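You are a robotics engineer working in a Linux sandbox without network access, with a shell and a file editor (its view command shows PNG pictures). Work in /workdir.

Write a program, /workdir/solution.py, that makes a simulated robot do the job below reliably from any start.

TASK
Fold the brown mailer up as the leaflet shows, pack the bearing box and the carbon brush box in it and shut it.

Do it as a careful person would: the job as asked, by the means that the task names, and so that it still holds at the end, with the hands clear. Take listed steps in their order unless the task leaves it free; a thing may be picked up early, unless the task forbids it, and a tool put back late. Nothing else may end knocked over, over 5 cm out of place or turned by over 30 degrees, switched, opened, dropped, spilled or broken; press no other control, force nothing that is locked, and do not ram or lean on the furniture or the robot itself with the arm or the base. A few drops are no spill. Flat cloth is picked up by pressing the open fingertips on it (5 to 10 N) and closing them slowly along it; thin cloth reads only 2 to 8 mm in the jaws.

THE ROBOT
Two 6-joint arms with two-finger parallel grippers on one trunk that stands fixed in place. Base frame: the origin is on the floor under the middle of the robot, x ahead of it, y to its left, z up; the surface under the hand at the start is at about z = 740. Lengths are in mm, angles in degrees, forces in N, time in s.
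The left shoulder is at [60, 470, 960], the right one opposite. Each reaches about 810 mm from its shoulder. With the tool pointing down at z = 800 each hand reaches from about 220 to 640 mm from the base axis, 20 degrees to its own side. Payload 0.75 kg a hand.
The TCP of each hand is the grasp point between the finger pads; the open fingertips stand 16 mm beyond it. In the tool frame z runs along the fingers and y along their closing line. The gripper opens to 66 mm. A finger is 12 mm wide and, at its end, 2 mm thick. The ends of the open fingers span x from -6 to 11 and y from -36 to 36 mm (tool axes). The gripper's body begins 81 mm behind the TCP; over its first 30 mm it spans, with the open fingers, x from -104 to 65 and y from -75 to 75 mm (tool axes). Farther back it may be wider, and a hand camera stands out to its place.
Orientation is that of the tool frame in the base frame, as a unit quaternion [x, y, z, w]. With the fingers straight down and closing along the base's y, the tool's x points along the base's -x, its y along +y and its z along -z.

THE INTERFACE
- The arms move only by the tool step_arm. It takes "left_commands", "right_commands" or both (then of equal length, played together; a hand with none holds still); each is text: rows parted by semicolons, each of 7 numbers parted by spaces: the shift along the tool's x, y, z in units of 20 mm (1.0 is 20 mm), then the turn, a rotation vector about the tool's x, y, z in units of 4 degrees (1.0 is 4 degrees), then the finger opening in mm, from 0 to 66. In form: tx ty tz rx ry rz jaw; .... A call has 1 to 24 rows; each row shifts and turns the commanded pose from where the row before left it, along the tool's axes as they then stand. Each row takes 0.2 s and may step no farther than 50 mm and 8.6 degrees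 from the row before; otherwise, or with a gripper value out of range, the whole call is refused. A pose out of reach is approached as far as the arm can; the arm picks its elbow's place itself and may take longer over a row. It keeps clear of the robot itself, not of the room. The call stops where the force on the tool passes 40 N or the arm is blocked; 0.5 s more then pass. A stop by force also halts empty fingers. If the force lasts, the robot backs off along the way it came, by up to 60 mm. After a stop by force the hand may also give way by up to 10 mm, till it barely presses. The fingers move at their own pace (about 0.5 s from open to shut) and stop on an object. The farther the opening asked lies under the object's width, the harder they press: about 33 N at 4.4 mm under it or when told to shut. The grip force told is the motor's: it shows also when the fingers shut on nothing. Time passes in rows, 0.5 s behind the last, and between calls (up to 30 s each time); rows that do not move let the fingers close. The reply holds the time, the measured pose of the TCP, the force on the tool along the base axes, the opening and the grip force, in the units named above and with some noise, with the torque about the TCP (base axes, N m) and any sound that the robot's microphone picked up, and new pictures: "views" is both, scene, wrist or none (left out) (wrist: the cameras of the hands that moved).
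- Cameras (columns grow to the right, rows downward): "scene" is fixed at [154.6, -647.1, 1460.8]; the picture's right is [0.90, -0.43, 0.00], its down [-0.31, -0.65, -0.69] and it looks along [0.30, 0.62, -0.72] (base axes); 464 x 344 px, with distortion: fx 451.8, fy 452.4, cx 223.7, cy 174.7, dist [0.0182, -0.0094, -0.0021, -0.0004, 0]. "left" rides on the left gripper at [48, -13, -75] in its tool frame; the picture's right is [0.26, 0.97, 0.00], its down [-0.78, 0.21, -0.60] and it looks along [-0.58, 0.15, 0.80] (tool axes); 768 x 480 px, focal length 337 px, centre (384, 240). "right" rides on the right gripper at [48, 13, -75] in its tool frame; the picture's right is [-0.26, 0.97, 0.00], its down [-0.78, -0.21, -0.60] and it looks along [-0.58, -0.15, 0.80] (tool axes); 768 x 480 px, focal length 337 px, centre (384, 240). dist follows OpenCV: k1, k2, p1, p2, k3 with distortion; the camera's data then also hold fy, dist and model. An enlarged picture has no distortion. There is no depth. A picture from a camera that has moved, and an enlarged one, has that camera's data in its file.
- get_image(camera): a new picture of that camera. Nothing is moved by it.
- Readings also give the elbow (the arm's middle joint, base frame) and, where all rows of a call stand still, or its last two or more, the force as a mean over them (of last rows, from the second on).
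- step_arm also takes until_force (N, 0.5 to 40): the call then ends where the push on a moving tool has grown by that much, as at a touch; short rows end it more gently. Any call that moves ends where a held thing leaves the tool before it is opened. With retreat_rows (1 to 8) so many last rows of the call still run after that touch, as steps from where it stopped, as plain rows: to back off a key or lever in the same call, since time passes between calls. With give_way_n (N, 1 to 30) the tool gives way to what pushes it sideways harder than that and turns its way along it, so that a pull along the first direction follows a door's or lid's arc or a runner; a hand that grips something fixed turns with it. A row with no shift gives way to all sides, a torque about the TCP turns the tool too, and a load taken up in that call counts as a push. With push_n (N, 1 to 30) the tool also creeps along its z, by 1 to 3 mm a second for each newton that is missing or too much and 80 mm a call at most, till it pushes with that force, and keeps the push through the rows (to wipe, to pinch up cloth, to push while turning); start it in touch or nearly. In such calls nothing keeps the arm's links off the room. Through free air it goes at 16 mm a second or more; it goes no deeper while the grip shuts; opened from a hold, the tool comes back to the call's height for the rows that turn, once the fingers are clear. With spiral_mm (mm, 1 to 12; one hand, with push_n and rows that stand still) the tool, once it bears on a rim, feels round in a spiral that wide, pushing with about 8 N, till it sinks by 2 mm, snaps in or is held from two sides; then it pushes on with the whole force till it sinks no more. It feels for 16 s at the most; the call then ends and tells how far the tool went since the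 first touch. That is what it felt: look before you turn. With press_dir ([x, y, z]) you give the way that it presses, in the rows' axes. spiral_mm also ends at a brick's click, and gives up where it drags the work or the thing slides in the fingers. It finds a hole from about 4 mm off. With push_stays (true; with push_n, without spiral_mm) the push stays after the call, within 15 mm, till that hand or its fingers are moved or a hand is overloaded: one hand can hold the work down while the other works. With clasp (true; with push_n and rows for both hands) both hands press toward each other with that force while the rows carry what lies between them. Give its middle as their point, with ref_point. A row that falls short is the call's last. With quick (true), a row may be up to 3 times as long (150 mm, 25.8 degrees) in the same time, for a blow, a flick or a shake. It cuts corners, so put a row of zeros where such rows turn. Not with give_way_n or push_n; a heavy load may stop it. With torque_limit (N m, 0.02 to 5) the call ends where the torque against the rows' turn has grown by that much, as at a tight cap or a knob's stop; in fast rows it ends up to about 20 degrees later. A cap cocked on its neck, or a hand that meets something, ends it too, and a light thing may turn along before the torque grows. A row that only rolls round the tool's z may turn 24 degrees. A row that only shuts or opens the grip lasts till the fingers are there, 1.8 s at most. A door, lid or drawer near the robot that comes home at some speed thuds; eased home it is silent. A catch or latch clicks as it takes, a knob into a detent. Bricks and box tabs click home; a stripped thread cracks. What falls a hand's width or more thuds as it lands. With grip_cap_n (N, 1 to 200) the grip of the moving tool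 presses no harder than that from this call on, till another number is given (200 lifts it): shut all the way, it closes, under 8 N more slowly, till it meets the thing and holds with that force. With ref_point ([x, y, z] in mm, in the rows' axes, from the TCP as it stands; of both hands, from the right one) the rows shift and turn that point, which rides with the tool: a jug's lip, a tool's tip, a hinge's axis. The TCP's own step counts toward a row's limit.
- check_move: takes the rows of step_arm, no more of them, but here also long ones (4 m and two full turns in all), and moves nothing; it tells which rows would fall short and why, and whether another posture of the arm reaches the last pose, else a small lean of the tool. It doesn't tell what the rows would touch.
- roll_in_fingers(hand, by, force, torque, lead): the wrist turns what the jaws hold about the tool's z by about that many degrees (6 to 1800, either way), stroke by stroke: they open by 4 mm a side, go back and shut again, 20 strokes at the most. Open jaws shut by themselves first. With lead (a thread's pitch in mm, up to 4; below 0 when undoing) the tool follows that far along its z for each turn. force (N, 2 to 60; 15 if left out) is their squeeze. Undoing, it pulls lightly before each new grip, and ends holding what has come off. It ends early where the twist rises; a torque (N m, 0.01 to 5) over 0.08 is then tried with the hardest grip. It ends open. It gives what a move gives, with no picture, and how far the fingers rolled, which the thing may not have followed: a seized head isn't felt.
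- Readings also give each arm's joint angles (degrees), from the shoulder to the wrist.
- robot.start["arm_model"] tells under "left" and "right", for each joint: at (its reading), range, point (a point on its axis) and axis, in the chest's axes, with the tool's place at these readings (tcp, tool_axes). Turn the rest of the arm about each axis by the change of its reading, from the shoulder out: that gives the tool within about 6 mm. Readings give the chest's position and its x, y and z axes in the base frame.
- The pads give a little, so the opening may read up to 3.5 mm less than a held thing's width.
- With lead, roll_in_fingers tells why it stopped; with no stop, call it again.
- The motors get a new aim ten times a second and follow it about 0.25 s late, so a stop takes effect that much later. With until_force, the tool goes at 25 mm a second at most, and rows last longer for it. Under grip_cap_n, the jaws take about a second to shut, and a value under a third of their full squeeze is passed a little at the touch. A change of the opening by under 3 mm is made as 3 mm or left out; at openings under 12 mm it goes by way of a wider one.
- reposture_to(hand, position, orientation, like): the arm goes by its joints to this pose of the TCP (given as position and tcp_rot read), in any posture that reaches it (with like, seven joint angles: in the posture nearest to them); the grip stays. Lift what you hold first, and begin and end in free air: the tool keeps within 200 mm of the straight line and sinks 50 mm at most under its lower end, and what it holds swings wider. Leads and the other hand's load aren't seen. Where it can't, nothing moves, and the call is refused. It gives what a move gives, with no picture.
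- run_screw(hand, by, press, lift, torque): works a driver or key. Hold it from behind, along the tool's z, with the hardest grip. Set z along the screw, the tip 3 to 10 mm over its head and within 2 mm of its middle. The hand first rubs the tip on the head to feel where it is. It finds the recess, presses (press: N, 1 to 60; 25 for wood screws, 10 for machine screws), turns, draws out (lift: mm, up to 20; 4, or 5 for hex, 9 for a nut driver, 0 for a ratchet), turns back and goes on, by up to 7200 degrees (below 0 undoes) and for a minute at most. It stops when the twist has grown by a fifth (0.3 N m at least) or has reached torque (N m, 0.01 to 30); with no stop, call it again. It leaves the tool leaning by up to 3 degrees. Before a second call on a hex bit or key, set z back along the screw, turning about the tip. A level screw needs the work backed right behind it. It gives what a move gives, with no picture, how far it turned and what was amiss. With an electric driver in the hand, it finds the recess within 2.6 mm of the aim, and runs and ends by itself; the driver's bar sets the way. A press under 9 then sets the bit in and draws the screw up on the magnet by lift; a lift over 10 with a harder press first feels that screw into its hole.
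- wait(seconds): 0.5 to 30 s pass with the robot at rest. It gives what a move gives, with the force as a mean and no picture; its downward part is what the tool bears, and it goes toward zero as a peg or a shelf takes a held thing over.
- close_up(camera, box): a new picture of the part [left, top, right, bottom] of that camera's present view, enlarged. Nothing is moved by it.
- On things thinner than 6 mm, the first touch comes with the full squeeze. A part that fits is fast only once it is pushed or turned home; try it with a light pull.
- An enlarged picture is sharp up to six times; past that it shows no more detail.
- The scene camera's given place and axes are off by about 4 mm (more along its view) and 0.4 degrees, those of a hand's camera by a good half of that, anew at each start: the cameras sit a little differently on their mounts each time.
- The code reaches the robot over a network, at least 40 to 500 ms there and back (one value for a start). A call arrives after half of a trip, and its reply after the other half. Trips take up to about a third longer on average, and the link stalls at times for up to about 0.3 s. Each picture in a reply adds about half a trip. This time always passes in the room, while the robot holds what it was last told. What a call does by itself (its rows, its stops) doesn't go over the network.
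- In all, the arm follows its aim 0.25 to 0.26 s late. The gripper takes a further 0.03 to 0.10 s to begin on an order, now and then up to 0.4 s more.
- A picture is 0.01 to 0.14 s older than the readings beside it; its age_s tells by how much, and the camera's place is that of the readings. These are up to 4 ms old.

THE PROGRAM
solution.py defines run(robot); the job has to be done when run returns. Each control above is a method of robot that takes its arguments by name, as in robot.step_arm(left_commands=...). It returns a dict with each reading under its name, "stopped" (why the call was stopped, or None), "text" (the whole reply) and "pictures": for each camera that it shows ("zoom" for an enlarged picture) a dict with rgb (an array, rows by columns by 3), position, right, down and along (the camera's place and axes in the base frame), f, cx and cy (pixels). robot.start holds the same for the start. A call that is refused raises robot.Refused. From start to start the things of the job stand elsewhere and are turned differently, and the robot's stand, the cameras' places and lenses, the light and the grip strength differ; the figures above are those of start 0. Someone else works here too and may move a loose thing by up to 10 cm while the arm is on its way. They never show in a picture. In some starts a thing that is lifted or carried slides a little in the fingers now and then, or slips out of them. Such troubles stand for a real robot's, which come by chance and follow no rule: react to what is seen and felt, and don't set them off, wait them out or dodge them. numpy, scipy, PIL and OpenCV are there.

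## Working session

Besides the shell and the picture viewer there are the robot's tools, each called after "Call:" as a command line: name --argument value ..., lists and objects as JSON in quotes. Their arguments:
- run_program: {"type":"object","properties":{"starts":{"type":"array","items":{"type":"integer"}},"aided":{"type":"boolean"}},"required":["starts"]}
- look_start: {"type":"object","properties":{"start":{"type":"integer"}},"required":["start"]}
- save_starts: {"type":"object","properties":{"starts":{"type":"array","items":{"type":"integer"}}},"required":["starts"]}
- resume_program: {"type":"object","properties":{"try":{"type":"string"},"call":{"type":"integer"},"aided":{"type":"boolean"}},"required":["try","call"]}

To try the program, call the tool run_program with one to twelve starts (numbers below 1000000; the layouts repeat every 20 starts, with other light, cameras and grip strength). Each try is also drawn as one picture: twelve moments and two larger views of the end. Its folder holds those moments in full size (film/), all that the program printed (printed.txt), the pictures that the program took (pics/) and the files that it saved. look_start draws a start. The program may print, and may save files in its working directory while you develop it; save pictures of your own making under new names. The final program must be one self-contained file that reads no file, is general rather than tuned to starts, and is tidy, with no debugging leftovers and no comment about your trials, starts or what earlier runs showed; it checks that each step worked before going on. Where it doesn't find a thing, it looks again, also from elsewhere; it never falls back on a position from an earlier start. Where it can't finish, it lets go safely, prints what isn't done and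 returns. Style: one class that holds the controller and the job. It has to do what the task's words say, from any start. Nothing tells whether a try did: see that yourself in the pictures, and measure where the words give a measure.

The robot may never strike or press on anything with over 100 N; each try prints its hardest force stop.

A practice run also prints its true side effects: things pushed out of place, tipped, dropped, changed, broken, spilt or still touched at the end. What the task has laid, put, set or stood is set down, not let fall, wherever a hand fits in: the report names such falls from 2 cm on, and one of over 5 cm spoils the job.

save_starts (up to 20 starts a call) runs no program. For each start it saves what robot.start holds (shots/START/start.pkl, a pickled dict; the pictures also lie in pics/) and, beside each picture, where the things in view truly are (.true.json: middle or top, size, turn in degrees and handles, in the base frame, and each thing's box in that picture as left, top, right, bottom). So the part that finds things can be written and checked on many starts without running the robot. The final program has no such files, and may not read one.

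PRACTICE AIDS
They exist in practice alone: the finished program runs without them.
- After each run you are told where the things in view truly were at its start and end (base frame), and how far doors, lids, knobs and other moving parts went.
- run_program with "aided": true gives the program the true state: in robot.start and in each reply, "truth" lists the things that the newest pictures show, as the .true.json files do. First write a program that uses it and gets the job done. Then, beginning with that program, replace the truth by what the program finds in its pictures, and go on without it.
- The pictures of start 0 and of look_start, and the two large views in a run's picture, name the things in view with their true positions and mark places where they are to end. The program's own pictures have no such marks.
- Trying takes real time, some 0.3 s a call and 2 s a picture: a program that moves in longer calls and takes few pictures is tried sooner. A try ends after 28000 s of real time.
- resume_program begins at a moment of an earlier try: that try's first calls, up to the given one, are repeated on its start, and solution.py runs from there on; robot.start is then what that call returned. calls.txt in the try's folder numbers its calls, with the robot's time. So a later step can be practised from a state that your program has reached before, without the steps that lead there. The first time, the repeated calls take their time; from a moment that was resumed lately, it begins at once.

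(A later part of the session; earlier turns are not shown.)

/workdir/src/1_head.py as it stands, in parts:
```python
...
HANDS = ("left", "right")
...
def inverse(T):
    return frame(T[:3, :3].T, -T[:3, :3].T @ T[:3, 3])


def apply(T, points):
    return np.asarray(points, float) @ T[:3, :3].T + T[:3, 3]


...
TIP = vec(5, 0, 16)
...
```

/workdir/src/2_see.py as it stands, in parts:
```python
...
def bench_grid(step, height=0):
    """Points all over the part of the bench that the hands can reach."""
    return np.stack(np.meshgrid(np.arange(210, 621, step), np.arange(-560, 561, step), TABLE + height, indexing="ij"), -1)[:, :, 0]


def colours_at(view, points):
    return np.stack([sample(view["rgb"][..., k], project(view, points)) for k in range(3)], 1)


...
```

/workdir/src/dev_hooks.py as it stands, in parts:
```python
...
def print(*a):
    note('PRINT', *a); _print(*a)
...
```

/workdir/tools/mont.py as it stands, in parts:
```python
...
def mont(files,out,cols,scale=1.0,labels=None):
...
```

Call:
run_program --starts '[17,2,6,9]' --aided true

```text
start 17: the program ran to its end; ended at 363 s after 247 calls; force stops 1, the hardest at 40 N; side effects: none; picture: runs/065_start17/film.png
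truly, at the start (base frame, mm): brown mailer middle [345.0, 23.0, 741.0], turned -87.0 degrees; bearing box middle [443.0, 352.0, 749.0], turned 171.0 degrees; brown mailer inside top [349.0, 24.0, 743.0], turned -87.0 degrees; carbon brush box middle [431.0, -275.0, 748.0], turned 22.0 degrees; brown mailer right outer wall middle [352.0, -97.0, 741.0], turned to -0.0 degrees (shut 90.0, open 0.0); brown mailer right wall top middle [354.0, -128.0, 741.0], turned to 0.0 degrees (shut 90.0, open 0.0); brown mailer right inner wall middle [356.0, -159.0, 741.0], turned to 0.0 degrees (shut 90.0, open 0.0); brown mailer right front ear middle [269.0, -96.0, 741.0], turned to -0.0 degrees (shut 90.0, open 0.0); brown mailer right back ear middle [434.0, -86.0, 741.0], turned to 0.0 degrees (shut 90.0, open 0.0); brown mailer front wall middle [262.0, 19.0, 741.0], turned to 0.0 degrees (shut 90.0, open 0.0); brown mailer back wall middle [429.0, 28.0, 741.0], turned to -0.0 degrees (shut 90.0, open 0.0); brown mailer left inner wall middle [335.0, 205.0, 741.0], turned to 0.0 degrees (shut 90.0, open 0.0); brown mailer right lid wing middle [518.0, -69.0, 741.0], turned to 0.0 degrees (shut 90.0, open 0.0); brown mailer left wall top middle [337.0, 175.0, 741.0], turned to 0.0 degrees (shut 90.0, open 0.0); brown mailer left back ear middle [421.0, 143.0, 741.0], turned to 0.0 degrees (shut 90.0, open 0.0); brown mailer left outer wall middle [338.0, 144.0, 741.0], turned to -0.0 degrees (shut 90.0, open 0.0)
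truly, at the end (base frame, mm): brown mailer middle [365.0, 9.0, 742.0], turned -90.0 degrees; bearing box middle [420.0, 392.0, 749.0], turned -90.0 degrees; brown mailer inside top [369.0, 9.0, 743.0], turned -90.0 degrees; carbon brush box middle [431.0, -275.0, 748.0], turned 22.0 degrees; brown mailer right inner wall middle [366.0, -171.0, 753.0], turned to 23.3 degrees (shut 90.0, open 0.0); green plug middle [348.0, -368.0, 770.0], turned -90.0 degrees; black plug middle [310.0, -368.0, 770.0], turned -90.0 degrees; brown plug middle [386.0, -368.0, 770.0], turned -90.0 degrees; brown mailer left inner wall middle [364.0, 188.0, 754.0], turned to 25.5 degrees (shut 90.0, open 0.0); blue plug middle [424.0, -368.0, 770.0], turned -90.0 degrees; brown mailer right wall top middle [365.0, -143.0, 742.0], turned to 0.9 degrees (shut 90.0, open 0.0); brown mailer left wall top middle [364.0, 161.0, 742.0], turned to 0.7 degrees (shut 90.0, open 0.0); brown mailer right outer wall middle [365.0, -112.0, 742.0], turned to 0.0 degrees (shut 90.0, open 0.0); brown mailer left outer wall middle [365.0, 130.0, 742.0], turned to 0.2 degrees (shut 90.0, open 0.0); brown mailer right front ear middle [283.0, -106.0, 742.0], turned to 0.1 degrees (shut 90.0, open 0.0); brown mailer left front ear middle [282.0, 123.0, 742.0], turned to 0.8 degrees (shut 90.0, open 0.0)
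truly, parts that move: brown mailer right outer wall turns from 90 (shut) to 0 (open) degrees: -0 at the start, -3.6 to 0.7 on the way, 0 at the end; brown mailer right wall top turns from 90 (shut) to 0 (open) degrees: 0 at the start, 0 to 13.6 on the way, 0.9 at the end; brown mailer right inner wall turns from 90 (shut) to 0 (open) degrees: 0 at the start, 0 to 53.1 on the way, 23.3 at the end; brown mailer right front ear turns from 90 (shut) to 0 (open) degrees: -0 at the start, -0 to 0.2 on the way, 0.1 at the end; brown mailer right back ear turns from 90 (shut) to 0 (open) degrees: 0 at the start, -0.1 to 0 on the way, -0.1 at the end; brown mailer front wall turns from 90 (shut) to 0 (open) degrees: 0 at the start, 0 to 0.2 on the way, 0.2 at the end; brown mailer back wall turns from 90 (shut) to 0 (open) degrees: -0 at the start, -0 to 48.5 on the way, 16.4 at the end; brown mailer left inner wall turns from 90 (shut) to 0 (open) degrees: 0 at the start, 0 to 56.4 on the way, 25.5 at the end
Trouble: a move was stopped: stopped in row 2 (left hand): the force on the tool passed its limit at 40 N (the readings are from after the stop); the commanded pose is now the measured one
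Stopped, as dev stop. Not done: raising the front and back walls, turning the ears in, rolling the side walls over, packing the two boxes, shutting the lid.

start 2: the program ran to its end; ended at 343 s after 269 calls; force stops 0; side effects: none; picture: runs/065_start2/film.png
truly, at the start (base frame, mm): brown mailer middle [340.0, -144.0, 741.0], turned -105.0 degrees; bearing box middle [415.0, 164.0, 749.0], turned -87.0 degrees; brown mailer inside top [344.0, -145.0, 743.0], turned -105.0 degrees; carbon brush box middle [417.0, -440.0, 748.0], turned 177.0 degrees; brown mailer left inner wall middle [388.0, 32.0, 741.0], turned to 0.0 degrees (shut 90.0, open 0.0); brown mailer left wall top middle [380.0, 2.0, 741.0], turned to 0.0 degrees (shut 90.0, open 0.0); brown mailer left outer wall middle [372.0, -27.0, 741.0], turned to -0.0 degrees (shut 90.0, open 0.0); brown mailer left front ear middle [291.0, -11.0, 741.0], turned to -0.0 degrees (shut 90.0, open 0.0); brown mailer right back ear middle [389.0, -277.0, 741.0], turned to 0.0 degrees (shut 90.0, open 0.0); brown mailer right outer wall middle [308.0, -261.0, 741.0], turned to -0.0 degrees (shut 90.0, open 0.0); brown mailer right wall top middle [300.0, -290.0, 741.0], turned to 0.0 degrees (shut 90.0, open 0.0); brown mailer right inner wall middle [292.0, -320.0, 741.0], turned to 0.0 degrees (shut 90.0, open 0.0); brown mailer left back ear middle [450.0, -55.0, 741.0], turned to 0.0 degrees (shut 90.0, open 0.0); brown mailer right lid wing middle [475.0, -287.0, 741.0], turned to 0.0 degrees (shut 90.0, open 0.0); brown mailer back wall middle [421.0, -166.0, 741.0], turned to -0.0 degrees (shut 90.0, open 0.0); brown mailer right front ear middle [230.0, -233.0, 741.0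], turned to -0.0 degrees (shut 90.0, open 0.0)
truly, at the end (base frame, mm): brown mailer middle [332.0, -142.0, 742.0], turned -106.0 degrees; bearing box middle [447.0, 199.0, 749.0], turned -90.0 degrees; brown mailer inside top [336.0, -143.0, 743.0], turned -106.0 degrees; carbon brush box middle [417.0, -440.0, 748.0], turned 177.0 degrees; brown mailer right back ear middle [379.0, -275.0, 748.0], turned to -0.3 degrees (shut 90.0, open 0.0); brown mailer right inner wall middle [282.0, -317.0, 742.0], turned to -0.0 degrees (shut 90.0, open 0.0); brown mailer right wall top middle [290.0, -288.0, 742.0], turned to 0.2 degrees (shut 90.0, open 0.0); brown mailer right lid wing middle [462.0, -285.0, 769.0], turned to -0.0 degrees (shut 90.0, open 0.0); brown mailer right outer wall middle [299.0, -258.0, 741.0], turned to -0.0 degrees (shut 90.0, open 0.0); brown mailer right front ear middle [221.0, -230.0, 742.0], turned to 1.4 degrees (shut 90.0, open 0.0); brown mailer left inner wall middle [382.0, 33.0, 742.0], turned to -0.0 degrees (shut 90.0, open 0.0); brown mailer back wall middle [412.0, -165.0, 749.0], turned to 15.0 degrees (shut 90.0, open 0.0); brown mailer lid middle [489.0, -187.0, 769.0], turned to -0.9 degrees (shut 90.0, open 0.0); brown mailer left wall top middle [373.0, 4.0, 742.0], turned to -0.0 degrees (shut 90.0, open 0.0); brown mailer left front ear middle [284.0, -9.0, 742.0], turned to -0.0 degrees (shut 90.0, open 0.0); brown mailer left outer wall middle [365.0, -26.0, 742.0], turned to 0.0 degrees (shut 90.0, open 0.0)
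truly, parts that move: brown mailer left inner wall turns from 90 (shut) to 0 (open) degrees: 0 at the start, 0 to 0 on the way, -0 at the end; brown mailer left wall top turns from 90 (shut) to 0 (open) degrees: 0 at the start, 0 to 0 on the way, -0 at the end; brown mailer left outer wall turns from 90 (shut) to 0 (open) degrees: -0 at the start, -0 to -0 on the way, 0 at the end; brown mailer left front ear turns from 90 (shut) to 0 (open) degrees: -0 at the start, -0 to -0 on the way, -0 at the end; brown mailer right back ear turns from 90 (shut) to 0 (open) degrees: 0 at the start, -0.3 to 9.9 on the way, -0.3 at the end; brown mailer right outer wall turns from 90 (shut) to 0 (open) degrees: -0 at the start, -0 to 1.6 on the way, -0 at the end; brown mailer right wall top turns from 90 (shut) to 0 (open) degrees: 0 at the start, 0 to 0.2 on the way, 0.2 at the end; brown mailer right inner wall turns from 90 (shut) to 0 (open) degrees: 0 at the start, 0 to 0 on the way, -0 at the end
Stopped, as moving the bearing box aside didn't work. Not done: starting the creases, raising the front and back walls, turning the ears in, rolling the side walls over, packing the two boxes, shutting the lid.

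start 6: the program ran to its end; ended at 534 s after 329 calls; force stops 1, the hardest at 46 N; side effects: none; picture: runs/065_start6/film.png
truly, at the start (base frame, mm): brown mailer middle [355.0, -75.0, 741.0], turned 0.0 degrees; bearing box middle [468.0, 196.0, 749.0], turned 5.0 degrees; brown mailer inside top [355.0, -71.0, 743.0], turned 0.0 degrees; carbon brush box middle [343.0, -415.0, 748.0], turned 30.0 degrees; brown mailer lid middle [355.0, 91.0, 741.0], turned to -0.0 degrees (shut 90.0, open 0.0); brown mailer back wall middle [355.0, 9.0, 741.0], turned to -0.0 degrees (shut 90.0, open 0.0); brown mailer tuck flap middle [355.0, 170.0, 741.0], turned to -0.0 degrees (shut 90.0, open 0.0); brown mailer left lid wing middle [253.0, 93.0, 741.0], turned to 0.0 degrees (shut 90.0, open 0.0); brown mailer right lid wing middle [457.0, 93.0, 741.0], turned to 0.0 degrees (shut 90.0, open 0.0); brown mailer left back ear middle [240.0, 8.0, 741.0], turned to 0.0 degrees (shut 90.0, open 0.0); brown mailer right back ear middle [470.0, 8.0, 741.0], turned to 0.0 degrees (shut 90.0, open 0.0); brown mailer left outer wall middle [234.0, -75.0, 741.0], turned to -0.0 degrees (shut 90.0, open 0.0); brown mailer right outer wall middle [476.0, -75.0, 741.0], turned to -0.0 degrees (shut 90.0, open 0.0); brown mailer front wall middle [355.0, -159.0, 741.0], turned to 0.0 degrees (shut 90.0, open 0.0); brown mailer left wall top middle [203.0, -75.0, 741.0], turned to -0.0 degrees (shut 90.0, open 0.0); brown mailer right wall top middle [507.0, -75.0, 741.0], turned to 0.0 degrees (shut 90.0, open 0.0)
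truly, at the end (base frame, mm): brown mailer middle [361.0, -10.0, 742.0], turned -91.0 degrees; bearing box middle [508.0, 238.0, 749.0], turned -1.0 degrees; brown mailer inside top [365.0, -10.0, 743.0], turned -91.0 degrees; carbon brush box middle [343.0, -415.0, 748.0], turned 30.0 degrees; brown mailer left inner wall middle [363.0, 170.0, 754.0], turned to 25.0 degrees (shut 90.0, open 0.0); brown mailer right inner wall middle [359.0, -189.0, 753.0], turned to 24.8 degrees (shut 90.0, open 0.0); brown mailer left wall top middle [363.0, 142.0, 742.0], turned to 0.6 degrees (shut 90.0, open 0.0); brown mailer right wall top middle [359.0, -162.0, 742.0], turned to 1.0 degrees (shut 90.0, open 0.0); brown mailer left outer wall middle [362.0, 111.0, 742.0], turned to 0.3 degrees (shut 90.0, open 0.0); brown mailer right outer wall middle [360.0, -131.0, 742.0], turned to -0.0 degrees (shut 90.0, open 0.0); brown mailer left front ear middle [280.0, 106.0, 742.0], turned to 0.7 degrees (shut 90.0, open 0.0); brown mailer right front ear middle [277.0, -123.0, 742.0], turned to 0.4 degrees (shut 90.0, open 0.0); brown mailer right back ear middle [441.0, -125.0, 749.0], turned to -0.1 degrees (shut 90.0, open 0.0); brown mailer left back ear middle [444.0, 104.0, 749.0], turned to 0.0 degrees (shut 90.0, open 0.0); brown mailer right lid wing middle [523.0, -114.0, 773.0], turned to -0.0 degrees (shut 90.0, open 0.0); folded work shorts middle [412.0, 437.0, 764.0], turned -89.0 degrees
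truly, parts that move: brown mailer lid turns from 90 (shut) to 0 (open) degrees: -0 at the start, -1.6 to 0.4 on the way, -1.1 at the end; brown mailer back wall turns from 90 (shut) to 0 (open) degrees: -0 at the start, -0 to 47.8 on the way, 17.2 at the end; brown mailer tuck flap turns from 90 (shut) to 0 (open) degrees: -0 at the start, -0.1 to -0 on the way, -0.1 at the end; brown mailer left lid wing turns from 90 (shut) to 0 (open) degrees: 0 at the start, 0 to 1.4 on the way, 1.1 at the end; brown mailer right lid wing turns from 90 (shut) to 0 (open) degrees: 0 at the start, 0 to 0 on the way, -0 at the end; brown mailer left back ear turns from 90 (shut) to 0 (open) degrees: 0 at the start, 0 to 9.1 on the way, 0 at the end; brown mailer right back ear turns from 90 (shut) to 0 (open) degrees: 0 at the start, -0.1 to 0 on the way, -0.1 at the end; brown mailer left outer wall turns from 90 (shut) to 0 (open) degrees: -0 at the start, -6.4 to 3 on the way, 0.3 at the end
Trouble: a move was stopped: stopped in row 2 (right hand): the force on the tool passed its limit at 46 N (the readings are from after the stop); the commanded pose is now the measured one
Stopped, as dev stop. Not done: raising the front and back walls, turning the ears in, rolling the side walls over, packing the two boxes, shutting the lid.

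start 9: the program ran to its end; ended at 389 s after 283 calls; force stops 0; side effects: none; picture: runs/065_start9/film.png
truly, at the start (base frame, mm): brown mailer middle [353.0, -64.0, 741.0], turned -18.0 degrees; bearing box middle [469.0, 237.0, 749.0], turned 121.0 degrees; brown mailer inside top [354.0, -60.0, 743.0], turned -18.0 degrees; carbon brush box middle [370.0, -366.0, 748.0], turned -179.0 degrees; brown mailer front wall middle [327.0, -143.0, 741.0], turned to 0.0 degrees (shut 90.0, open 0.0); brown mailer right front ear middle [436.0, -178.0, 741.0], turned to -0.0 degrees (shut 90.0, open 0.0); brown mailer left lid wing middle [309.0, 128.0, 741.0], turned to 0.0 degrees (shut 90.0, open 0.0); brown mailer lid middle [405.0, 94.0, 741.0], turned to -0.0 degrees (shut 90.0, open 0.0); brown mailer back wall middle [380.0, 16.0, 741.0], turned to -0.0 degrees (shut 90.0, open 0.0); brown mailer left back ear middle [270.0, 51.0, 741.0], turned to 0.0 degrees (shut 90.0, open 0.0); brown mailer right outer wall middle [468.0, -102.0, 741.0], turned to -0.0 degrees (shut 90.0, open 0.0); brown mailer tuck flap middle [430.0, 169.0, 741.0], turned to -0.0 degrees (shut 90.0, open 0.0); brown mailer left front ear middle [218.0, -106.0, 741.0], turned to -0.0 degrees (shut 90.0, open 0.0); brown mailer right wall top middle [497.0, -111.0, 741.0], turned to 0.0 degrees (shut 90.0, open 0.0); brown mailer left outer wall middle [238.0, -26.0, 741.0], turned to -0.0 degrees (shut 90.0, open 0.0); green plug middle [348.0, -468.0, 770.0], turned -90.0 degrees
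truly, at the end (base frame, mm): brown mailer middle [360.0, -12.0, 742.0], turned -88.0 degrees; bearing box middle [473.0, 263.0, 749.0], turned -180.0 degrees; brown mailer inside top [364.0, -12.0, 743.0], turned -88.0 degrees; carbon brush box middle [370.0, -366.0, 748.0], turned -179.0 degrees; brown mailer right inner wall middle [366.0, -192.0, 754.0], turned to 22.7 degrees (shut 90.0, open 0.0); brown mailer left inner wall middle [355.0, 168.0, 752.0], turned to 22.7 degrees (shut 90.0, open 0.0); brown mailer right wall top middle [365.0, -164.0, 742.0], turned to 0.7 degrees (shut 90.0, open 0.0); brown mailer left wall top middle [356.0, 140.0, 742.0], turned to 0.5 degrees (shut 90.0, open 0.0); brown mailer right outer wall middle [364.0, -133.0, 742.0], turned to 0.9 degrees (shut 90.0, open 0.0); brown mailer left outer wall middle [357.0, 109.0, 742.0], turned to -0.0 degrees (shut 90.0, open 0.0); brown mailer right front ear middle [281.0, -129.0, 742.0], turned to 0.9 degrees (shut 90.0, open 0.0); brown mailer right back ear middle [445.0, -124.0, 751.0], turned to -0.0 degrees (shut 90.0, open 0.0); brown mailer left front ear middle [274.0, 100.0, 742.0], turned to 0.6 degrees (shut 90.0, open 0.0); brown mailer left back ear middle [438.0, 105.0, 751.0], turned to 0.2 degrees (shut 90.0, open 0.0); green plug middle [348.0, -468.0, 770.0], turned -90.0 degrees; black plug middle [310.0, -468.0, 770.0], turned -90.0 degrees
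truly, parts that move: brown mailer front wall turns from 90 (shut) to 0 (open) degrees: 0 at the start, 0 to 0.6 on the way, 0.6 at the end; brown mailer right front ear turns from 90 (shut) to 0 (open) degrees: -0 at the start, -0 to 1.4 on the way, 0.9 at the end; brown mailer left lid wing turns from 90 (shut) to 0 (open) degrees: 0 at the start, 0 to 0 on the way, -0 at the end; brown mailer lid turns from 90 (shut) to 0 (open) degrees: -0 at the start, -1 to 0.8 on the way, 0.6 at the end; brown mailer back wall turns from 90 (shut) to 0 (open) degrees: -0 at the start, -0 to 47.6 on the way, 21.1 at the end; brown mailer left back ear turns from 90 (shut) to 0 (open) degrees: 0 at the start, 0 to 8.6 on the way, 0.2 at the end; brown mailer right outer wall turns from 90 (shut) to 0 (open) degrees: -0 at the start, -4 to 0.9 on the way, 0.9 at the end; brown mailer tuck flap turns from 90 (shut) to 0 (open) degrees: -0 at the start, -0 to 0.4 on the way, 0.4 at the end
Trouble: a move was stopped: out of reach
Stopped, as dev stop. Not done: raising the front and back walls, turning the ears in, rolling the side walls over, packing the two boxes, shutting the lid.
```

```bash
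cd /workdir; for s in 17 2 6 9; do echo "== $s"; cut -c1-220 runs/065_start$s/dev.txt; done
```

```text
== 17
[0] calibrate try0
  errors (-0.7,-0.3,-0.1,3.3,0.3,-0.7,-0.3,1.3,-0.6,-0.2,0.4,0.0,-3.9,-0.8,2.3,0.1,0.4,0.0,-0.7,-0.6) (-1.4,0.4,0.1,3.6,1.3,-2.5,0.3,-1.3,4.9,0.4,-0.3,-0.0,-3.4,1.4,0.5,0.1,0.0,-0.0,-0.5,-0.7) W (-2.8,-1.0,0.0)
  look 76 t100 (342,22,-87) off(0.3,-0.1,-0.0)
[76] start_crease B try0
   97  stopped in row 2 (left hand): the force on the tool passed its limit at 40 N (the readings are from after the stop); the commanded pose is now the measured one
PRINT Trouble: a move was stopped: stopped in row 2 (left hand): the force on the tool passed its limit at 40 N (the readings are from after the stop); the commanded pose is now the measured one
  look 106 t145 (331,22,-87) off(0.7,-0.8,-0.6) B16/?
[106] choose_sites try0
   lead left
  look 126 t172 (332,23,-87) off(0.4,-0.7,-0.6)
[126] make_room bearing box try0
   bearing box (441,350,81) off (-0.9,0.9,-0.4) age 0
  look 152 t214 (331,23,-87) off(0.4,-0.7,-0.6)
[152] make_room bearing box try1
   bearing box (419,390,0) off (1.0,1.5,0.1) age 0
  look 161 t226 (331,22,-87) off(0.6,-0.9,-0.6)
[161] make_room carbon brush box try0
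   carbon brush box (426,-277,112) off (-2.7,-0.3,0.2) age 0
  look 170 t239 (331,22,-87) off(0.8,-0.8,-0.6)
[170] drag try0
  look 187 t266 (364,8,-90) off(0.6,-0.1,-0.1)
[187] start_crease li try0
  look 217 t315 (362,10,-91) off(1.3,-0.4,-0.3) li24/26
[217] start_crease ri try0
  look 247 t362 (362,7,-90) off(0.6,-0.6,-0.1) ri22/23
PRINT Stopped, as dev stop. Not done: raising the front and back walls, turning the ears in, rolling the side walls over, packing the two boxes, shutting the lid.
cpu 9 time 362.1 calls 247
== 2
[0] calibrate try0
  errors (-0.8,0.3,0.2,2.0,-0.8,2.5,-0.0,0.8,3.3,-0.2,-0.4,0.0,-2.8,-1.8,-0.3,0.2,-0.2,-0.0,-0.1,0.1) (-0.8,-0.0,0.0,3.2,-1.5,1.8,0.0,-0.8,2.0,0.2,0.1,-0.0,1.1,2.9,-2.3,-0.5,0.0,0.0,-1.2,-0.8) W (3.7,2.4,-0.2)
  look 78 t92 (343,-143,-105) off(-0.2,-0.0,0.0)
[78] start_crease B try0
  look 109 t134 (335,-141,-106) off(0.1,-0.1,0.5) B14/15
[109] choose_sites try0
   lead left
  look 129 t156 (335,-141,-106) off(0.4,-0.4,0.5)
[129] make_room bearing box try0
   bearing box (479,110,4) off (-0.3,-0.3,1.0) age 0
  look 157 t194 (335,-141,-106) off(0.3,-0.3,0.6)
[157] make_room bearing box try1
   bearing box (449,195,0) off (-0.3,-1.6,0.4) age 0
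  look 184 t231 (335,-141,-106) off(0.5,-0.4,0.5)
[184] make_room bearing box try2
   bearing box (452,199,0) off (0.4,-2.5,0.6) age 0
  look 211 t267 (335,-141,-106) off(-0.0,-0.4,0.5)
[211] make_room bearing box try3
   bearing box (452,202,1) off (0.1,-2.3,1.0) age 0
  look 241 t306 (335,-141,-106) off(0.2,-0.5,0.5)
[241] make_room bearing box try4
   bearing box (452,201,0) off (-0.2,-2.3,0.6) age 0
  look 269 t343 (335,-141,-106) off(0.0,-0.5,0.5)
PRINT Stopped, as moving the bearing box aside didn't work. Not done: starting the creases, raising the front and back walls, turning the ears in, rolling the side walls over, packing the two boxes, shutting the lid.
cpu 12 time 342.8 calls 269
== 6
[0] calibrate try0
  errors (0.2,0.0,0.1,-1.5,-0.7,-2.2,0.5,-2.4,-1.3,-0.1,0.1,0.1,-0.1,0.8,0.6,-0.0,-0.3,0.0,-0.5,-0.7) (1.4,0.1,0.2,-3.2,-3.0,-2.4,-0.5,2.4,-2.1,-0.2,-0.1,-0.1,-2.1,-0.4,-0.9,0.2,-0.1,-0.0,-1.1,-0.8) W (3.9,-0.8,0.4)
  look 78 t119 (359,-73,0) off(-0.2,0.4,-0.0)
[78] start_crease B try0
  look 100 t156 (359,-79,0) off(0.2,0.7,-0.0) B0/-0
[100] start_crease B try1
  look 123 t193 (359,-84,1) off(0.2,0.2,0.3) B0/0
[123] start_crease B try2
   147  stopped in row 2 (right hand): the force on the tool passed its limit at 46 N (the readings are from after the stop); the commanded pose is now the measured one
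PRINT Trouble: a move was stopped: stopped in row 2 (right hand): the force on the tool passed its limit at 46 N (the readings are from after the stop); the commanded pose is now the measured one
  look 156 t244 (357,-103,-0) off(-0.7,0.1,0.5) B15/16
[156] choose_sites try0
   lead right
  look 176 t274 (357,-103,-0) off(-0.9,0.1,0.4)
[176] make_room bearing box try0
   bearing box (471,196,5) off (0.1,-2.1,-0.2) age 0
  look 206 t323 (357,-103,-0) off(-0.9,-0.1,0.5)
[206] make_room bearing box try1
   bearing box (511,239,-0) off (0.5,-0.8,0.5) age 0
  look 215 t337 (357,-103,-0) off(-0.9,-0.5,0.5)
[215] make_room carbon brush box try0
   carbon brush box (349,-413,121) off (0.1,0.2,0.6) age 0
  look 224 t350 (357,-103,-0) off(-0.8,0.1,0.5)
[224] drag try0
  look 246 t390 (363,-27,-71) off(0.1,-0.5,0.4)
[246] drag try0
  look 265 t423 (365,-11,-90) off(0.6,-0.5,-0.3)
[265] start_crease li try0
  look 296 t478 (363,-7,-91) off(0.6,0.1,-0.4) li24/25
[296] start_crease ri try0
  look 329 t533 (365,-8,-90) off(-0.5,-0.2,0.3) ri25/25
PRINT Stopped, as dev stop. Not done: raising the front and back walls, turning the ears in, rolling the side walls over, packing the two boxes, shutting the lid.
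cpu 11 time 533.0 calls 329
== 9
[0] calibrate try0
  errors (0.1,-0.2,-0.1,1.2,-0.3,-1.5,-0.8,1.0,-0.9,-0.2,0.3,0.0,-0.4,0.1,-2.4,0.0,0.1,0.0,-0.9,-0.7) (-1.8,0.2,-0.4,4.3,2.9,2.4,0.8,-1.0,2.0,0.4,0.0,-0.0,0.8,-0.5,-2.1,0.1,0.1,0.0,-0.8,0.3) W (-2.3,4.0,-0.7)
  look 77 t97 (350,-64,-19) off(-0.2,0.4,-0.0)
[77] start_crease B try0
PRINT Trouble: a move was stopped: out of reach
  look 109 t144 (343,-101,-16) off(-1.0,-0.3,-0.0) B17/18
[109] choose_sites try0
   lead right
  look 129 t169 (343,-101,-16) off(-0.6,-0.3,-0.0)
[129] make_room bearing box try0
   bearing box (468,234,30) off (-0.2,1.8,-0.2) age 0
  look 159 t213 (343,-101,-16) off(-0.5,-0.4,-0.0)
[159] make_room bearing box try1
   bearing box (472,261,0) off (1.5,0.3,0.8) age 0
  look 168 t225 (343,-101,-16) off(-0.3,-0.4,0.0)
[168] make_room carbon brush box try0
   carbon brush box (364,-367,90) off (-0.9,1.1,-0.3) age 0
  look 177 t235 (343,-101,-16) off(-0.6,-0.6,-0.0)
[177] drag try0
  look 198 t268 (361,-23,-82) off(0.8,-1.0,0.3)
[198] drag try0
  look 217 t296 (364,-10,-90) off(-0.2,-0.9,-0.1)
[217] start_crease li try0
  look 250 t342 (359,-11,-91) off(0.1,-0.4,0.5) li22/23
[250] start_crease ri try0
  look 283 t388 (358,-13,-89) off(0.4,-0.0,0.0) ri23/23
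PRINT Stopped, as dev stop. Not done: raising the front and back walls, turning the ears in, rolling the side walls over, packing the two boxes, shutting the lid.
cpu 10 time 388.3 calls 283
```

```bash
cd /workdir; cat > tools/lg.py <<'E'
"""lg.py RUNFOLDER from to : per call, for hands that moved: tip in mailer frame, miss, force felt, push, jaw, width, grip"""
import sys,pickle,glob
exec(open('/workdir/src/1_head.py').read())
def load(run):
    d=glob.glob(f'/workdir/runs/{run}*')[0]; L=[]
    with open(d+'/log.pkl','rb') as f:
        while True:
            try: L.append(pickle.load(f))
            except EOFError: return L
def f(v,n=0): return '('+','.join(f'{x:.{n}f}' for x in v)+')'
if __name__=='__main__':
  for e in load(sys.argv[1]):
    if int(sys.argv[2])<=e['n']<=int(sys.argv[3]):
        r=e['reply']; B=inverse(e['box']); t=f"{e['n']} {r['time_s']:.0f} {e['name'][:4]}"
        for h in HANDS:
            if h+'_commands' in e['args'] or e['args'].get('hand')==h or (len(sys.argv)>4 and e['name']!='get_image'):
                t+=f" {h[0]}{f(apply(B@e['tool'][h],TIP))} e{f(B[:3,:3]@apply(e['tool'][h]-e['aimed'][h],TIP),1)} F{f(B[:3,:3]@r[h+'_force'])} p{f(B[:3,:3]@e['force'][h])} j{e['jaw'][h]:.0f}/{r[h+'_grip_width']:.1f} g{r[h+'_finger_force']:.0f}"
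        print(t,(r.get('stopped') or '')[:50],r.get('heard') or '')
E
python3 tools/lg.py 065_start17 77 101; python3 tools/lg.py 065_start6 80 94;  python3 tools/lg.py 065_start6 127 150
```

```text
77 104 repo l(-102,81,112) e(-0.3,-0.2,0.4) F(-4,-3,-1) p(0,0,0) j66/66.0 g0  
78 106 step l(-103,81,9) e(-0.7,-0.6,0.8) F(0,1,1) p(0,0,0) j64/66.0 g0  
79 107 wait  
80 125 step r(-102,80,10) e(0.2,-0.9,2.0) F(1,2,1) p(0,0,0) j64/66.0 g0  
81 126 wait  Traceback (most recent call last):
  File "/workdir/tools/lg.py", line 14, in <module>
    r=e['reply']; B=inverse(e['box']); t=f"{e['n']} {r['time_s']:.0f} {e['name'][:4]}"
                                                     ~^^^^^^^^^^
KeyError: 'time_s'
Traceback (most recent call last):
  File "/workdir/tools/lg.py", line 14, in <module>
    r=e['reply']; B=inverse(e['box']); t=f"{e['n']} {r['time_s']:.0f} {e['name'][:4]}"
                                                     ~^^^^^^^^^^
KeyError: 'time_s'
Traceback (most recent call last):
  File "/workdir/tools/lg.py", line 14, in <module>
    r=e['reply']; B=inverse(e['box']); t=f"{e['n']} {r['time_s']:.0f} {e['name'][:4]}"
                                                     ~^^^^^^^^^^
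KeyError: 'time_s'
```

```bash
cd /workdir; python3 tools/lg.py 065_start9 79 104; python3 tools/lg.py 065_start2 81 104; grep -n "" runs/065_start9/calls.txt | sed -n 99,101p | cut -c1-600
```

```text
79 102 step r(-103,81,7) e(-0.6,-0.1,-1.0) F(0,1,1) p(0,0,0) j64/66.0 g0  
80 104 wait  
81 97 wait  
99:99 132.5 s step_arm
100:100 134.0 s step_arm
101:101 135.3 s step_armTraceback (most recent call last):
  File "/workdir/tools/lg.py", line 14, in <module>
    r=e['reply']; B=inverse(e['box']); t=f"{e['n']} {r['time_s']:.0f} {e['name'][:4]}"
                                                     ~^^^^^^^^^^
KeyError: 'time_s'
Traceback (most recent call last):
  File "/workdir/tools/lg.py", line 14, in <module>
    r=e['reply']; B=inverse(e['box']); t=f"{e['n']} {r['time_s']:.0f} {e['name'][:4]}"
                                                     ~^^^^^^^^^^
KeyError: 'time_s'
```

```bash
cd /workdir; sed -i "s/    if int(sys.argv\[2\])<=e\['n'\]<=int(sys.argv\[3\]):/    if int(sys.argv[2])<=e['n']<=int(sys.argv[3]) and (e['name'] not in('get_image','close_up','wait') or e['args'].get('seconds',0)>1):/" tools/lg.py; python3 tools/lg.py 065_start17 81 101; echo; python3 tools/lg.py 065_start6 83 94; echo;  python3 tools/lg.py 065_start6 128 150; echo; python3 tools/lg.py 065_start9 82 104; echo; python3 tools/lg.py 065_start2 83 104
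```

```text
81 108 step l(-102,82,9) e(0.1,0.4,0.5) F(-4,-3,1) p(0,0,0) j64/66.0 g0  
82 111 step l(-104,74,2) e(-1.7,0.7,-0.2) F(-6,-3,5) p(0,0,-4) j64/65.8 g0  
83 112 step l(-104,74,1) e(-2.0,0.9,-0.9) F(4,7,20) p(0,0,-20) j64/65.5 g0  
84 114 step l(-104,74,1) e(-2.1,0.2,-0.9) F(4,12,26) p(0,-4,-24) j59/65.0 g12  
85 115 step l(-105,71,3) e(-2.8,-2.5,-1.2) F(5,10,16) p(0,-4,-25) j60/64.8 g12  
86 117 step l(-105,70,5) e(-3.2,-2.6,-0.9) F(5,10,22) p(0,-4,-31) j60/64.5 g12  
87 118 step l(-105,70,7) e(-3.2,-3.0,-0.9) F(5,11,24) p(0,-4,-35) j60/64.2 g12  
88 119 step l(-105,69,9) e(-3.3,-3.1,-0.9) F(5,12,25) p(0,-4,-36) j59/64.0 g10  
89 121 step l(-105,68,11) e(-3.5,-3.0,-0.7) F(6,11,26) p(0,-4,-38) j59/63.8 g10  
90 122 step l(-105,68,12) e(-3.5,-3.0,-0.5) F(6,11,28) p(0,-4,-38) j59/63.2 g9  
91 124 step l(-106,67,14) e(-3.6,-3.0,-0.4) F(5,11,28) p(0,-4,-38) j58/62.8 g8  
92 125 step l(-106,66,16) e(-3.7,-3.2,-0.5) F(5,11,27) p(0,-4,-37) j58/62.2 g7  
93 126 step l(-106,65,17) e(-3.9,-3.2,-0.4) F(3,10,29) p(0,-4,-37) j57/61.5 g9  
94 128 step l(-106,64,19) e(-3.7,-2.9,-0.2) F(2,7,30) p(0,-4,-36) j56/61.0 g8  
95 129 step l(-106,61,20) e(-3.9,-4.0,0.1) F(3,6,24) p(0,-4,-34) j56/60.2 g6  
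96 131 step l(-106,61,22) e(-4.3,-3.3,0.2) F(-1,5,38) p(0,-4,-36) j55/58.5 g10  
97 132 step l(-107,60,20) e(-5.1,-2.7,-2.7) F(1,1,2) p(0,-4,-29) j53/51.2 g0 stopped in row 2 (left hand): the force on the too 
98 133 step l(-104,62,30) e(3.2,2.3,10.3) F(2,1,-2) p(0,0,0) j63/63.2 g0  
99 135 step l(-102,62,43) e(5.2,2.4,11.3) F(3,2,-2) p(0,0,0) j63/63.2 g0  
100 137 step l(-104,18,133) e(2.8,1.3,8.8) F(2,2,-2) p(0,0,0) j63/63.2 g0  
101 141 repo l(-227,12,267) e(0.6,-0.7,0.9) F(1,4,-1) p(0,0,0) j63/63.2 g0  

83 128 step r(-102,82,9) e(0.4,0.5,0.2) F(-3,-5,1) p(0,0,0) j64/66.0 g0  
84 131 step r(-103,74,2) e(-0.5,0.7,-0.0) F(-4,-6,5) p(0,0,-4) j64/65.8 g0  
85 133 step r(-102,74,1) e(-0.4,0.7,-0.8) F(2,9,21) p(0,0,-20) j64/65.5 g0  
86 135 step r(-102,72,2) e(-0.4,-0.9,-0.5) F(2,13,26) p(-0,-4,-24) j59/65.0 g10  
87 136 step r(-103,69,3) e(-0.8,-3.8,-1.1) F(3,11,18) p(-0,-4,-25) j60/64.8 g9  
88 138 step r(-103,68,5) e(-1.1,-5.2,-1.3) F(3,12,20) p(-0,-4,-30) j60/64.5 g9  
89 139 step r(-103,67,7) e(-1.3,-5.9,-1.3) F(3,14,22) p(-0,-4,-34) j60/64.5 g9  
90 141 step r(-103,64,7) e(-1.3,-8.4,-2.1) F(-1,4,30) p(-0,-4,-37) j60/59.0 g0  
91 143 step r(-104,67,9) e(-1.7,-4.6,-0.7) F(-2,-6,4) p(0,0,-14) j63/63.2 g0  
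92 144 step r(-103,72,16) e(-1.0,0.4,-1.4) F(-0,-1,-3) p(0,0,0) j63/63.0 g0  
93 146 step r(-102,74,47) e(-0.4,-0.6,-2.6) F(0,-1,-1) p(0,0,0) j63/63.0 g0  
94 148 step r(-101,77,114) e(0.9,0.6,-1.6) F(-0,-1,-2) p(0,0,0) j64/63.0 g0  

128 201 step r(-102,81,7) e(-0.4,-0.5,-0.9) F(2,7,-1) p(0,0,0) j64/66.0 g0  
129 202 step r(-101,84,12) e(1.0,2.7,3.7) F(-2,-2,-2) p(0,0,0) j64/66.0 g0  
130 204 step r(-101,83,7) e(1.4,1.7,-1.3) F(1,1,1) p(0,0,0) j64/66.0 g0  
131 207 step r(-102,74,2) e(0.0,0.9,-0.3) F(-0,-1,5) p(0,0,-4) j64/66.0 g0  
132 208 step r(-102,74,1) e(0.1,0.8,-0.7) F(4,11,19) p(0,0,-20) j64/65.8 g0  
133 210 step r(-102,73,2) e(0.2,-0.0,-0.9) F(3,16,26) p(0,-4,-25) j59/65.2 g12  
134 212 step r(-103,69,3) e(-0.7,-3.9,-1.0) F(2,11,17) p(0,-4,-26) j60/65.2 g12  
135 213 step r(-103,69,5) e(-0.5,-4.2,-1.1) F(3,12,21) p(0,-4,-32) j60/65.0 g11  
136 214 step r(-103,68,7) e(-0.5,-4.3,-1.0) F(2,13,24) p(0,-4,-35) j60/64.8 g11  
137 216 step r(-103,67,8) e(-0.7,-4.8,-1.1) F(4,14,26) p(0,-4,-37) j60/64.5 g10  
138 218 step r(-103,66,10) e(-0.9,-5.1,-1.1) F(3,12,28) p(0,-4,-38) j60/64.0 g10  
139 219 step r(-103,65,12) e(-0.7,-5.2,-1.0) F(4,13,27) p(0,-4,-37) j59/63.5 g9  
140 221 step r(-103,65,14) e(-0.8,-5.3,-0.8) F(4,13,26) p(0,-4,-37) j59/63.0 g7  
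141 222 step r(-103,63,15) e(-0.9,-5.4,-0.8) F(4,11,28) p(0,-4,-38) j58/62.5 g6  
142 224 step r(-103,62,17) e(-1.3,-5.4,-0.5) F(3,10,28) p(0,-4,-37) j57/61.8 g9  
143 225 step r(-103,61,18) e(-1.4,-5.2,-0.4) F(1,8,29) p(0,-4,-36) j57/61.2 g7  
144 227 step r(-103,60,20) e(-1.4,-5.0,-0.3) F(-2,5,31) p(0,-4,-35) j56/60.5 g6  
145 229 step r(-103,57,21) e(-1.5,-6.7,-0.8) F(2,11,19) p(0,-4,-33) j55/56.5 g6  
146 230 step r(-104,56,21) e(-2.1,-6.4,-1.9) F(1,10,33) p(0,-4,-38) j51/53.5 g9  
147 232 step r(-105,57,22) e(-2.8,-5.6,-0.8) F(-1,0,7) p(0,0,-14) j58/55.8 g0 stopped in row 2 (right hand): the force on the to 
148 233 step r(-103,62,29) e(1.9,4.6,6.8) F(-0,-0,-3) p(0,0,0) j66/66.0 g0  
149 235 step r(-102,59,40) e(2.9,2.3,6.7) F(2,3,-3) p(0,0,0) j66/66.0 g0  
150 237 step r(-103,11,131) e(2.1,0.8,6.9) F(2,3,-2) p(0,0,0) j66/66.0 g0  

82 105 step r(-102,81,8) e(-0.2,-0.6,-0.5) F(-0,-7,0) p(0,0,0) j64/66.0 g0  
83 106 step r(-102,82,10) e(-0.4,0.8,1.5) F(-0,-2,0) p(0,0,0) j64/66.0 g0  
84 107 step r(-102,82,9) e(-0.3,1.2,0.2) F(0,7,-1) p(0,0,0) j64/66.0 g0  
85 109 step r(-102,73,3) e(-0.3,-0.3,0.4) F(-1,-6,4) p(0,0,-4) j64/66.0 g0  
86 110 step r(-102,72,2) e(-0.4,-0.8,0.0) F(1,10,15) p(0,0,-20) j64/65.8 g0  
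87 112 step r(-102,72,2) e(-0.5,-1.3,-0.2) F(1,19,30) p(0,-4,-27) j59/65.3 g10  
88 114 step r(-102,69,4) e(-0.5,-4.6,-0.4) F(-0,12,18) p(0,-4,-25) j61/65.3 g10  
89 116 step r(-103,68,6) e(-0.6,-5.2,-0.4) F(1,12,22) p(0,-4,-30) j61/65.0 g10  
90 117 step r(-103,66,7) e(-0.6,-6.1,-0.3) F(-0,14,24) p(0,-4,-33) j60/64.7 g10  
91 119 step r(-103,65,9) e(-0.8,-7.0,-0.4) F(0,14,27) p(0,-4,-35) j60/64.5 g10  
92 121 step r(-103,64,11) e(-0.9,-7.0,-0.5) F(1,14,27) p(0,-4,-36) j60/64.1 g10  
93 122 step r(-103,64,13) e(-1.0,-7.0,-0.4) F(-0,14,27) p(0,-4,-36) j59/63.7 g9  
94 124 step r(-103,62,14) e(-0.9,-7.4,-0.1) F(-0,15,25) p(0,-4,-36) j59/63.2 g10  
95 126 step r(-103,61,16) e(-1.0,-7.5,-0.2) F(0,16,26) p(0,-4,-37) j58/62.7 g9  
96 127 step r(-103,60,17) e(-1.0,-7.6,-0.2) F(-1,12,30) p(0,-4,-37) j58/62.0 g9  
97 129 step r(-103,59,19) e(-0.8,-8.0,-0.3) F(-1,13,27) p(0,-4,-36) j57/61.4 g10  
98 130 step r(-102,56,20) e(-0.2,-8.9,-0.6) F(1,11,26) p(0,-4,-36) j56/60.5 g10  
99 132 step r(-102,53,19) e(0.2,-10.8,-2.9) F(-1,11,22) p(0,-4,-36) j55/59.7 g9  
100 134 step r(-101,51,18) e(0.8,-11.8,-4.0) F(-2,13,25) p(0,-4,-38) j54/59.7 g10  
101 135 step r(-98,44,19) e(3.2,-6.7,0.5) F(-2,9,17) p(0,0,0) j66/62.8 g0  
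102 137 step r(-97,39,19) e(4.2,-11.4,-11.0) F(2,6,8) p(0,0,0) j66/64.1 g0  
103 139 step r(-99,-9,89) e(3.9,-18.3,-36.3) F(0,4,-2) p(0,0,0) j66/65.7 g0  
104 141 repo r(68,-218,267) e(0.9,-0.0,1.0) F(4,2,-0) p(0,0,0) j66/65.7 g0  

83 98 step r(102,81,9) e(-0.4,0.1,0.1) F(2,-2,2) p(0,0,0) j64/66.0 g0  
84 101 step r(103,73,2) e(1.4,-0.1,-0.1) F(4,-3,6) p(0,0,-4) j64/66.0 g0  
85 102 step r(103,73,1) e(1.5,0.2,-0.8) F(-3,5,22) p(0,0,-20) j64/65.7 g0  
86 103 step r(104,73,2) e(1.8,-0.1,-0.5) F(-4,11,23) p(0,-4,-23) j59/65.3 g10  
87 105 step r(104,71,4) e(2.4,-2.0,-0.7) F(-3,9,17) p(0,-4,-26) j61/65.0 g14  
88 106 step r(105,70,5) e(2.9,-2.7,-0.5) F(-4,9,19) p(0,-4,-31) j60/64.7 g14  
89 107 step r(105,70,7) e(3.2,-2.7,-0.5) F(-4,11,25) p(0,-4,-36) j60/64.4 g12  
90 108 step r(105,69,9) e(3.3,-3.0,-0.5) F(-5,11,26) p(0,-4,-38) j60/64.4 g11  
91 109 step r(106,69,11) e(3.6,-2.9,-0.4) F(-2,10,28) p(0,-4,-38) j59/63.7 g11  
92 111 step r(106,68,13) e(3.6,-3.0,-0.3) F(-4,11,25) p(0,-4,-37) j59/63.4 g11  
93 113 step r(106,67,15) e(3.6,-2.9,0.0) F(-4,10,28) p(0,-4,-38) j58/63.0 g10  
94 114 step r(106,66,16) e(3.6,-3.0,0.2) F(-4,10,23) p(0,-4,-37) j58/62.4 g10  
95 116 step r(106,65,18) e(3.7,-3.1,0.3) F(-1,7,37) p(0,-4,-38) j57/61.7 g10  
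96 117 step r(106,62,19) e(3.6,-4.5,0.3) F(-1,7,16) p(0,-4,-32) j57/60.7 g7  
97 118 step r(106,62,20) e(4.0,-3.7,0.1) F(1,5,35) p(0,-4,-38) j56/58.7 g6  
98 120 step r(106,60,22) e(4.0,-3.6,0.2) F(-0,6,33) p(0,-4,-33) j54/57.8 g10  
99 121 step r(106,62,22) e(3.6,-1.0,-0.2) F(-1,9,26) p(0,-4,-30) j53/54.8 g10  
100 123 step r(105,63,24) e(2.5,0.3,1.1) F(4,-2,7) p(0,0,-14) j59/58.4 g0  
101 124 step r(102,65,31) e(-0.2,2.1,0.4) F(1,-0,-2) p(0,0,0) j59/59.1 g0  
102 125 step r(101,67,62) e(-0.6,1.0,-0.4) F(-1,0,-3) p(0,0,0) j58/59.1 g0  
103 128 step r(101,74,124) e(-0.7,0.7,0.2) F(0,0,-2) p(0,0,0) j62/62.0 g0  
104 130 repo r(149,40,266) e(-0.6,-0.5,0.3) F(-2,3,-1) p(0,0,0) j62/62.0 g0  
```

```bash
cd /workdir; cat tools/pv.py tools/mont.py; ls runs/065_start2/my | grep jpg | tr '\n' ' '
```

```text
import sys,glob,pickle,time,json; sys.path[:0]=['/workdir/tools']
exec(open('/workdir/src/1_head.py').read()+open('/workdir/src/2_see.py').read())
from mont import mont
np.set_printoptions(suppress=True,precision=2,linewidth=200)
def cam(c): return frame(square(np.array([c["right"], c["down"], c["along"]]).T), c["position"])
def shot(s,k):
    c=json.load(open(f'/workdir/shots/{s}/pics/000_{k}.json')); c['rgb']=cv2.imread(f'/workdir/shots/{s}/pics/000_{k}.png')[:,:,::-1].astype(np.float32); c['eye']=cam(c); return c
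def truth(s):
    T={}
    for f in glob.glob(f'/workdir/shots/{s}/pics/*.true.json'):
        j=json.load(open(f))
        for t in (j if isinstance(j,list) else j.get('things',j)): T[t['name']]=t
    return T
def overlay(view,shape,pose,angles={},zoom=None):
    F=pose@np.array(list(fold(angles,shape).values())); I=view['rgb'].clip(0,255).astype(np.uint8).copy(); t=tint(view,shape['colour'])
    I[t['hidden']>0]//=2
    sl,P,uv,n=contour(view,shape,F); g,ok=edge_gaps(t['paint'],uv,n,2.5)
    for u,o,gg in zip(uv,ok,g): cv2.circle(I,(int(round(u[0])),int(round(u[1]))),1,(0,200,0) if o and abs(gg)<1.5 else (255,0,0),-1)
    if zoom:
        u=project(view,pose[:3,3]); I=cv2.getRectSubPix(I,(zoom,zoom),(float(u[0]),float(u[1])))
    return I
def pose3(T): return np.r_[T[:2,3],np.degrees(np.arctan2(T[1,0],T[0,0]))]
import sys
from PIL import Image, ImageDraw
def mont(files,out,cols,scale=1.0,labels=None):
    ims=[Image.open(f).convert('RGB') if isinstance(f,str) else Image.fromarray(f) for f in files]
    ims=[i.resize((int(i.width*scale),int(i.height*scale)),Image.LANCZOS) for i in ims]
    w=max(i.width for i in ims);h=max(i.height for i in ims)
    rows=(len(ims)+cols-1)//cols
    M=Image.new('RGB',(w*cols,h*rows))
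    d=ImageDraw.Draw(M)
    for k,i in enumerate(ims):
        M.paste(i,(k%cols*w,k//cols*h))
        t=labels[k] if labels else (files[k][-28:] if isinstance(files[k],str) else str(k))
        d.rectangle([k%cols*w,k//cols*h,k%cols*w+6*len(t)+4,k//cols*h+12],fill=(0,0,0))
        d.text((k%cols*w+2,k//cols*h),t,fill=(255,255,0))
    M.save(out)
if __name__=='__main__':
    mont(sys.argv[4:],sys.argv[1],int(sys.argv[2]),float(sys.argv[3]))
0006_left.jpg 0008_right.jpg 0011_left.jpg 0015_left.jpg 0019_left.jpg 0023_left.jpg 0026_left.jpg 0029_left.jpg 0032_left.jpg 0036_left.jpg 0040_left.jpg 0042_right.jpg 0045_right.jpg 0048_right.jpg 0052_right.jpg 0055_right.jpg 0058_right.jpg 0061_right.jpg 0064_right.jpg 0068_right.jpg 0072_right.jpg 0074_left.jpg 0076_left.jpg 0078_right.jpg 0082_left.jpg 0107_left.jpg 0109_right.jpg 0112_left.jpg 0115_left.jpg 0118_right.jpg 0121_right.jpg 0127_left.jpg 0129_right.jpg 0132_left.jpg 0136_left.jpg 0147_right.jpg 0155_left.jpg 0157_right.jpg 0160_left.jpg 0164_left.jpg 0173_right.jpg 0182_left.jpg 0184_right.jpg 0187_left.jpg 0191_left.jpg 0202_right.jpg 0209_left.jpg 0211_right.jpg 0214_left.jpg 0218_left.jpg 0229_right.jpg 0239_left.jpg 0241_right.jpg 0244_left.jpg 0248_left.jpg 0258_right.jpg 0267_left.jpg 0269_right.jpg 
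```

```bash
cd /workdir; cat >> tools/pv.py <<'E'
def my(run,n=None):
    """saved pictures of a run: list of meta dicts with view (rgb loaded lazily by get)"""
    d=glob.glob(f'/workdir/runs/{run}*')[0]
    return sorted(f[:-4] for f in glob.glob(d+'/my/*.pkl') if n is None or int(f.split('/')[-1][:4]) in n)
def get(f):
    m=pickle.load(open(f+'.pkl','rb')); v=dict(m.get('view',{}),rgb=cv2.imread(f+'.jpg')[:,:,::-1].astype(np.float32)); return v,m
E
cat > /tmp/t2.py <<'E'
exec(open('/workdir/tools/pv.py').read())
out=[]
for run,ns in (('065_start2',(107,109,112,115,118,121)),('065_start17',(104,106,109,112,115,118)),('065_start6',range(150,170)),('065_start9',range(105,123))):
    V=[get(f)[0] for f in my(run,ns)]
    G=bench_grid(3); P=G.reshape(-1,3)
    C=np.array([np.log((colours_at(v,P)+6)/(v['grey']+6)) for v in V])
    bad=((np.ptp(C,axis=2)>0.12)|(C.mean(2)<-0.8)).all(0).reshape(G.shape[:2])
    best=np.array([colours_at(v,P) for v in V]); k=np.array([np.linalg.norm(P-v['eye'][:3,3],axis=1)+1e4*(b.max(1)<30) for v,b in zip(V,best)]).argmin(0)
    I=best[k,np.arange(len(P))].reshape(*G.shape[:2],3)
    out+=[I[::-1,::-1].astype(np.uint8),np.repeat((255*~bad[::-1,::-1,None]).astype(np.uint8),3,2)]
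mont(out,'/workdir/view/m.png',2,1.6)
E
python3 /tmp/t2.py
```

```text
(no output)
```

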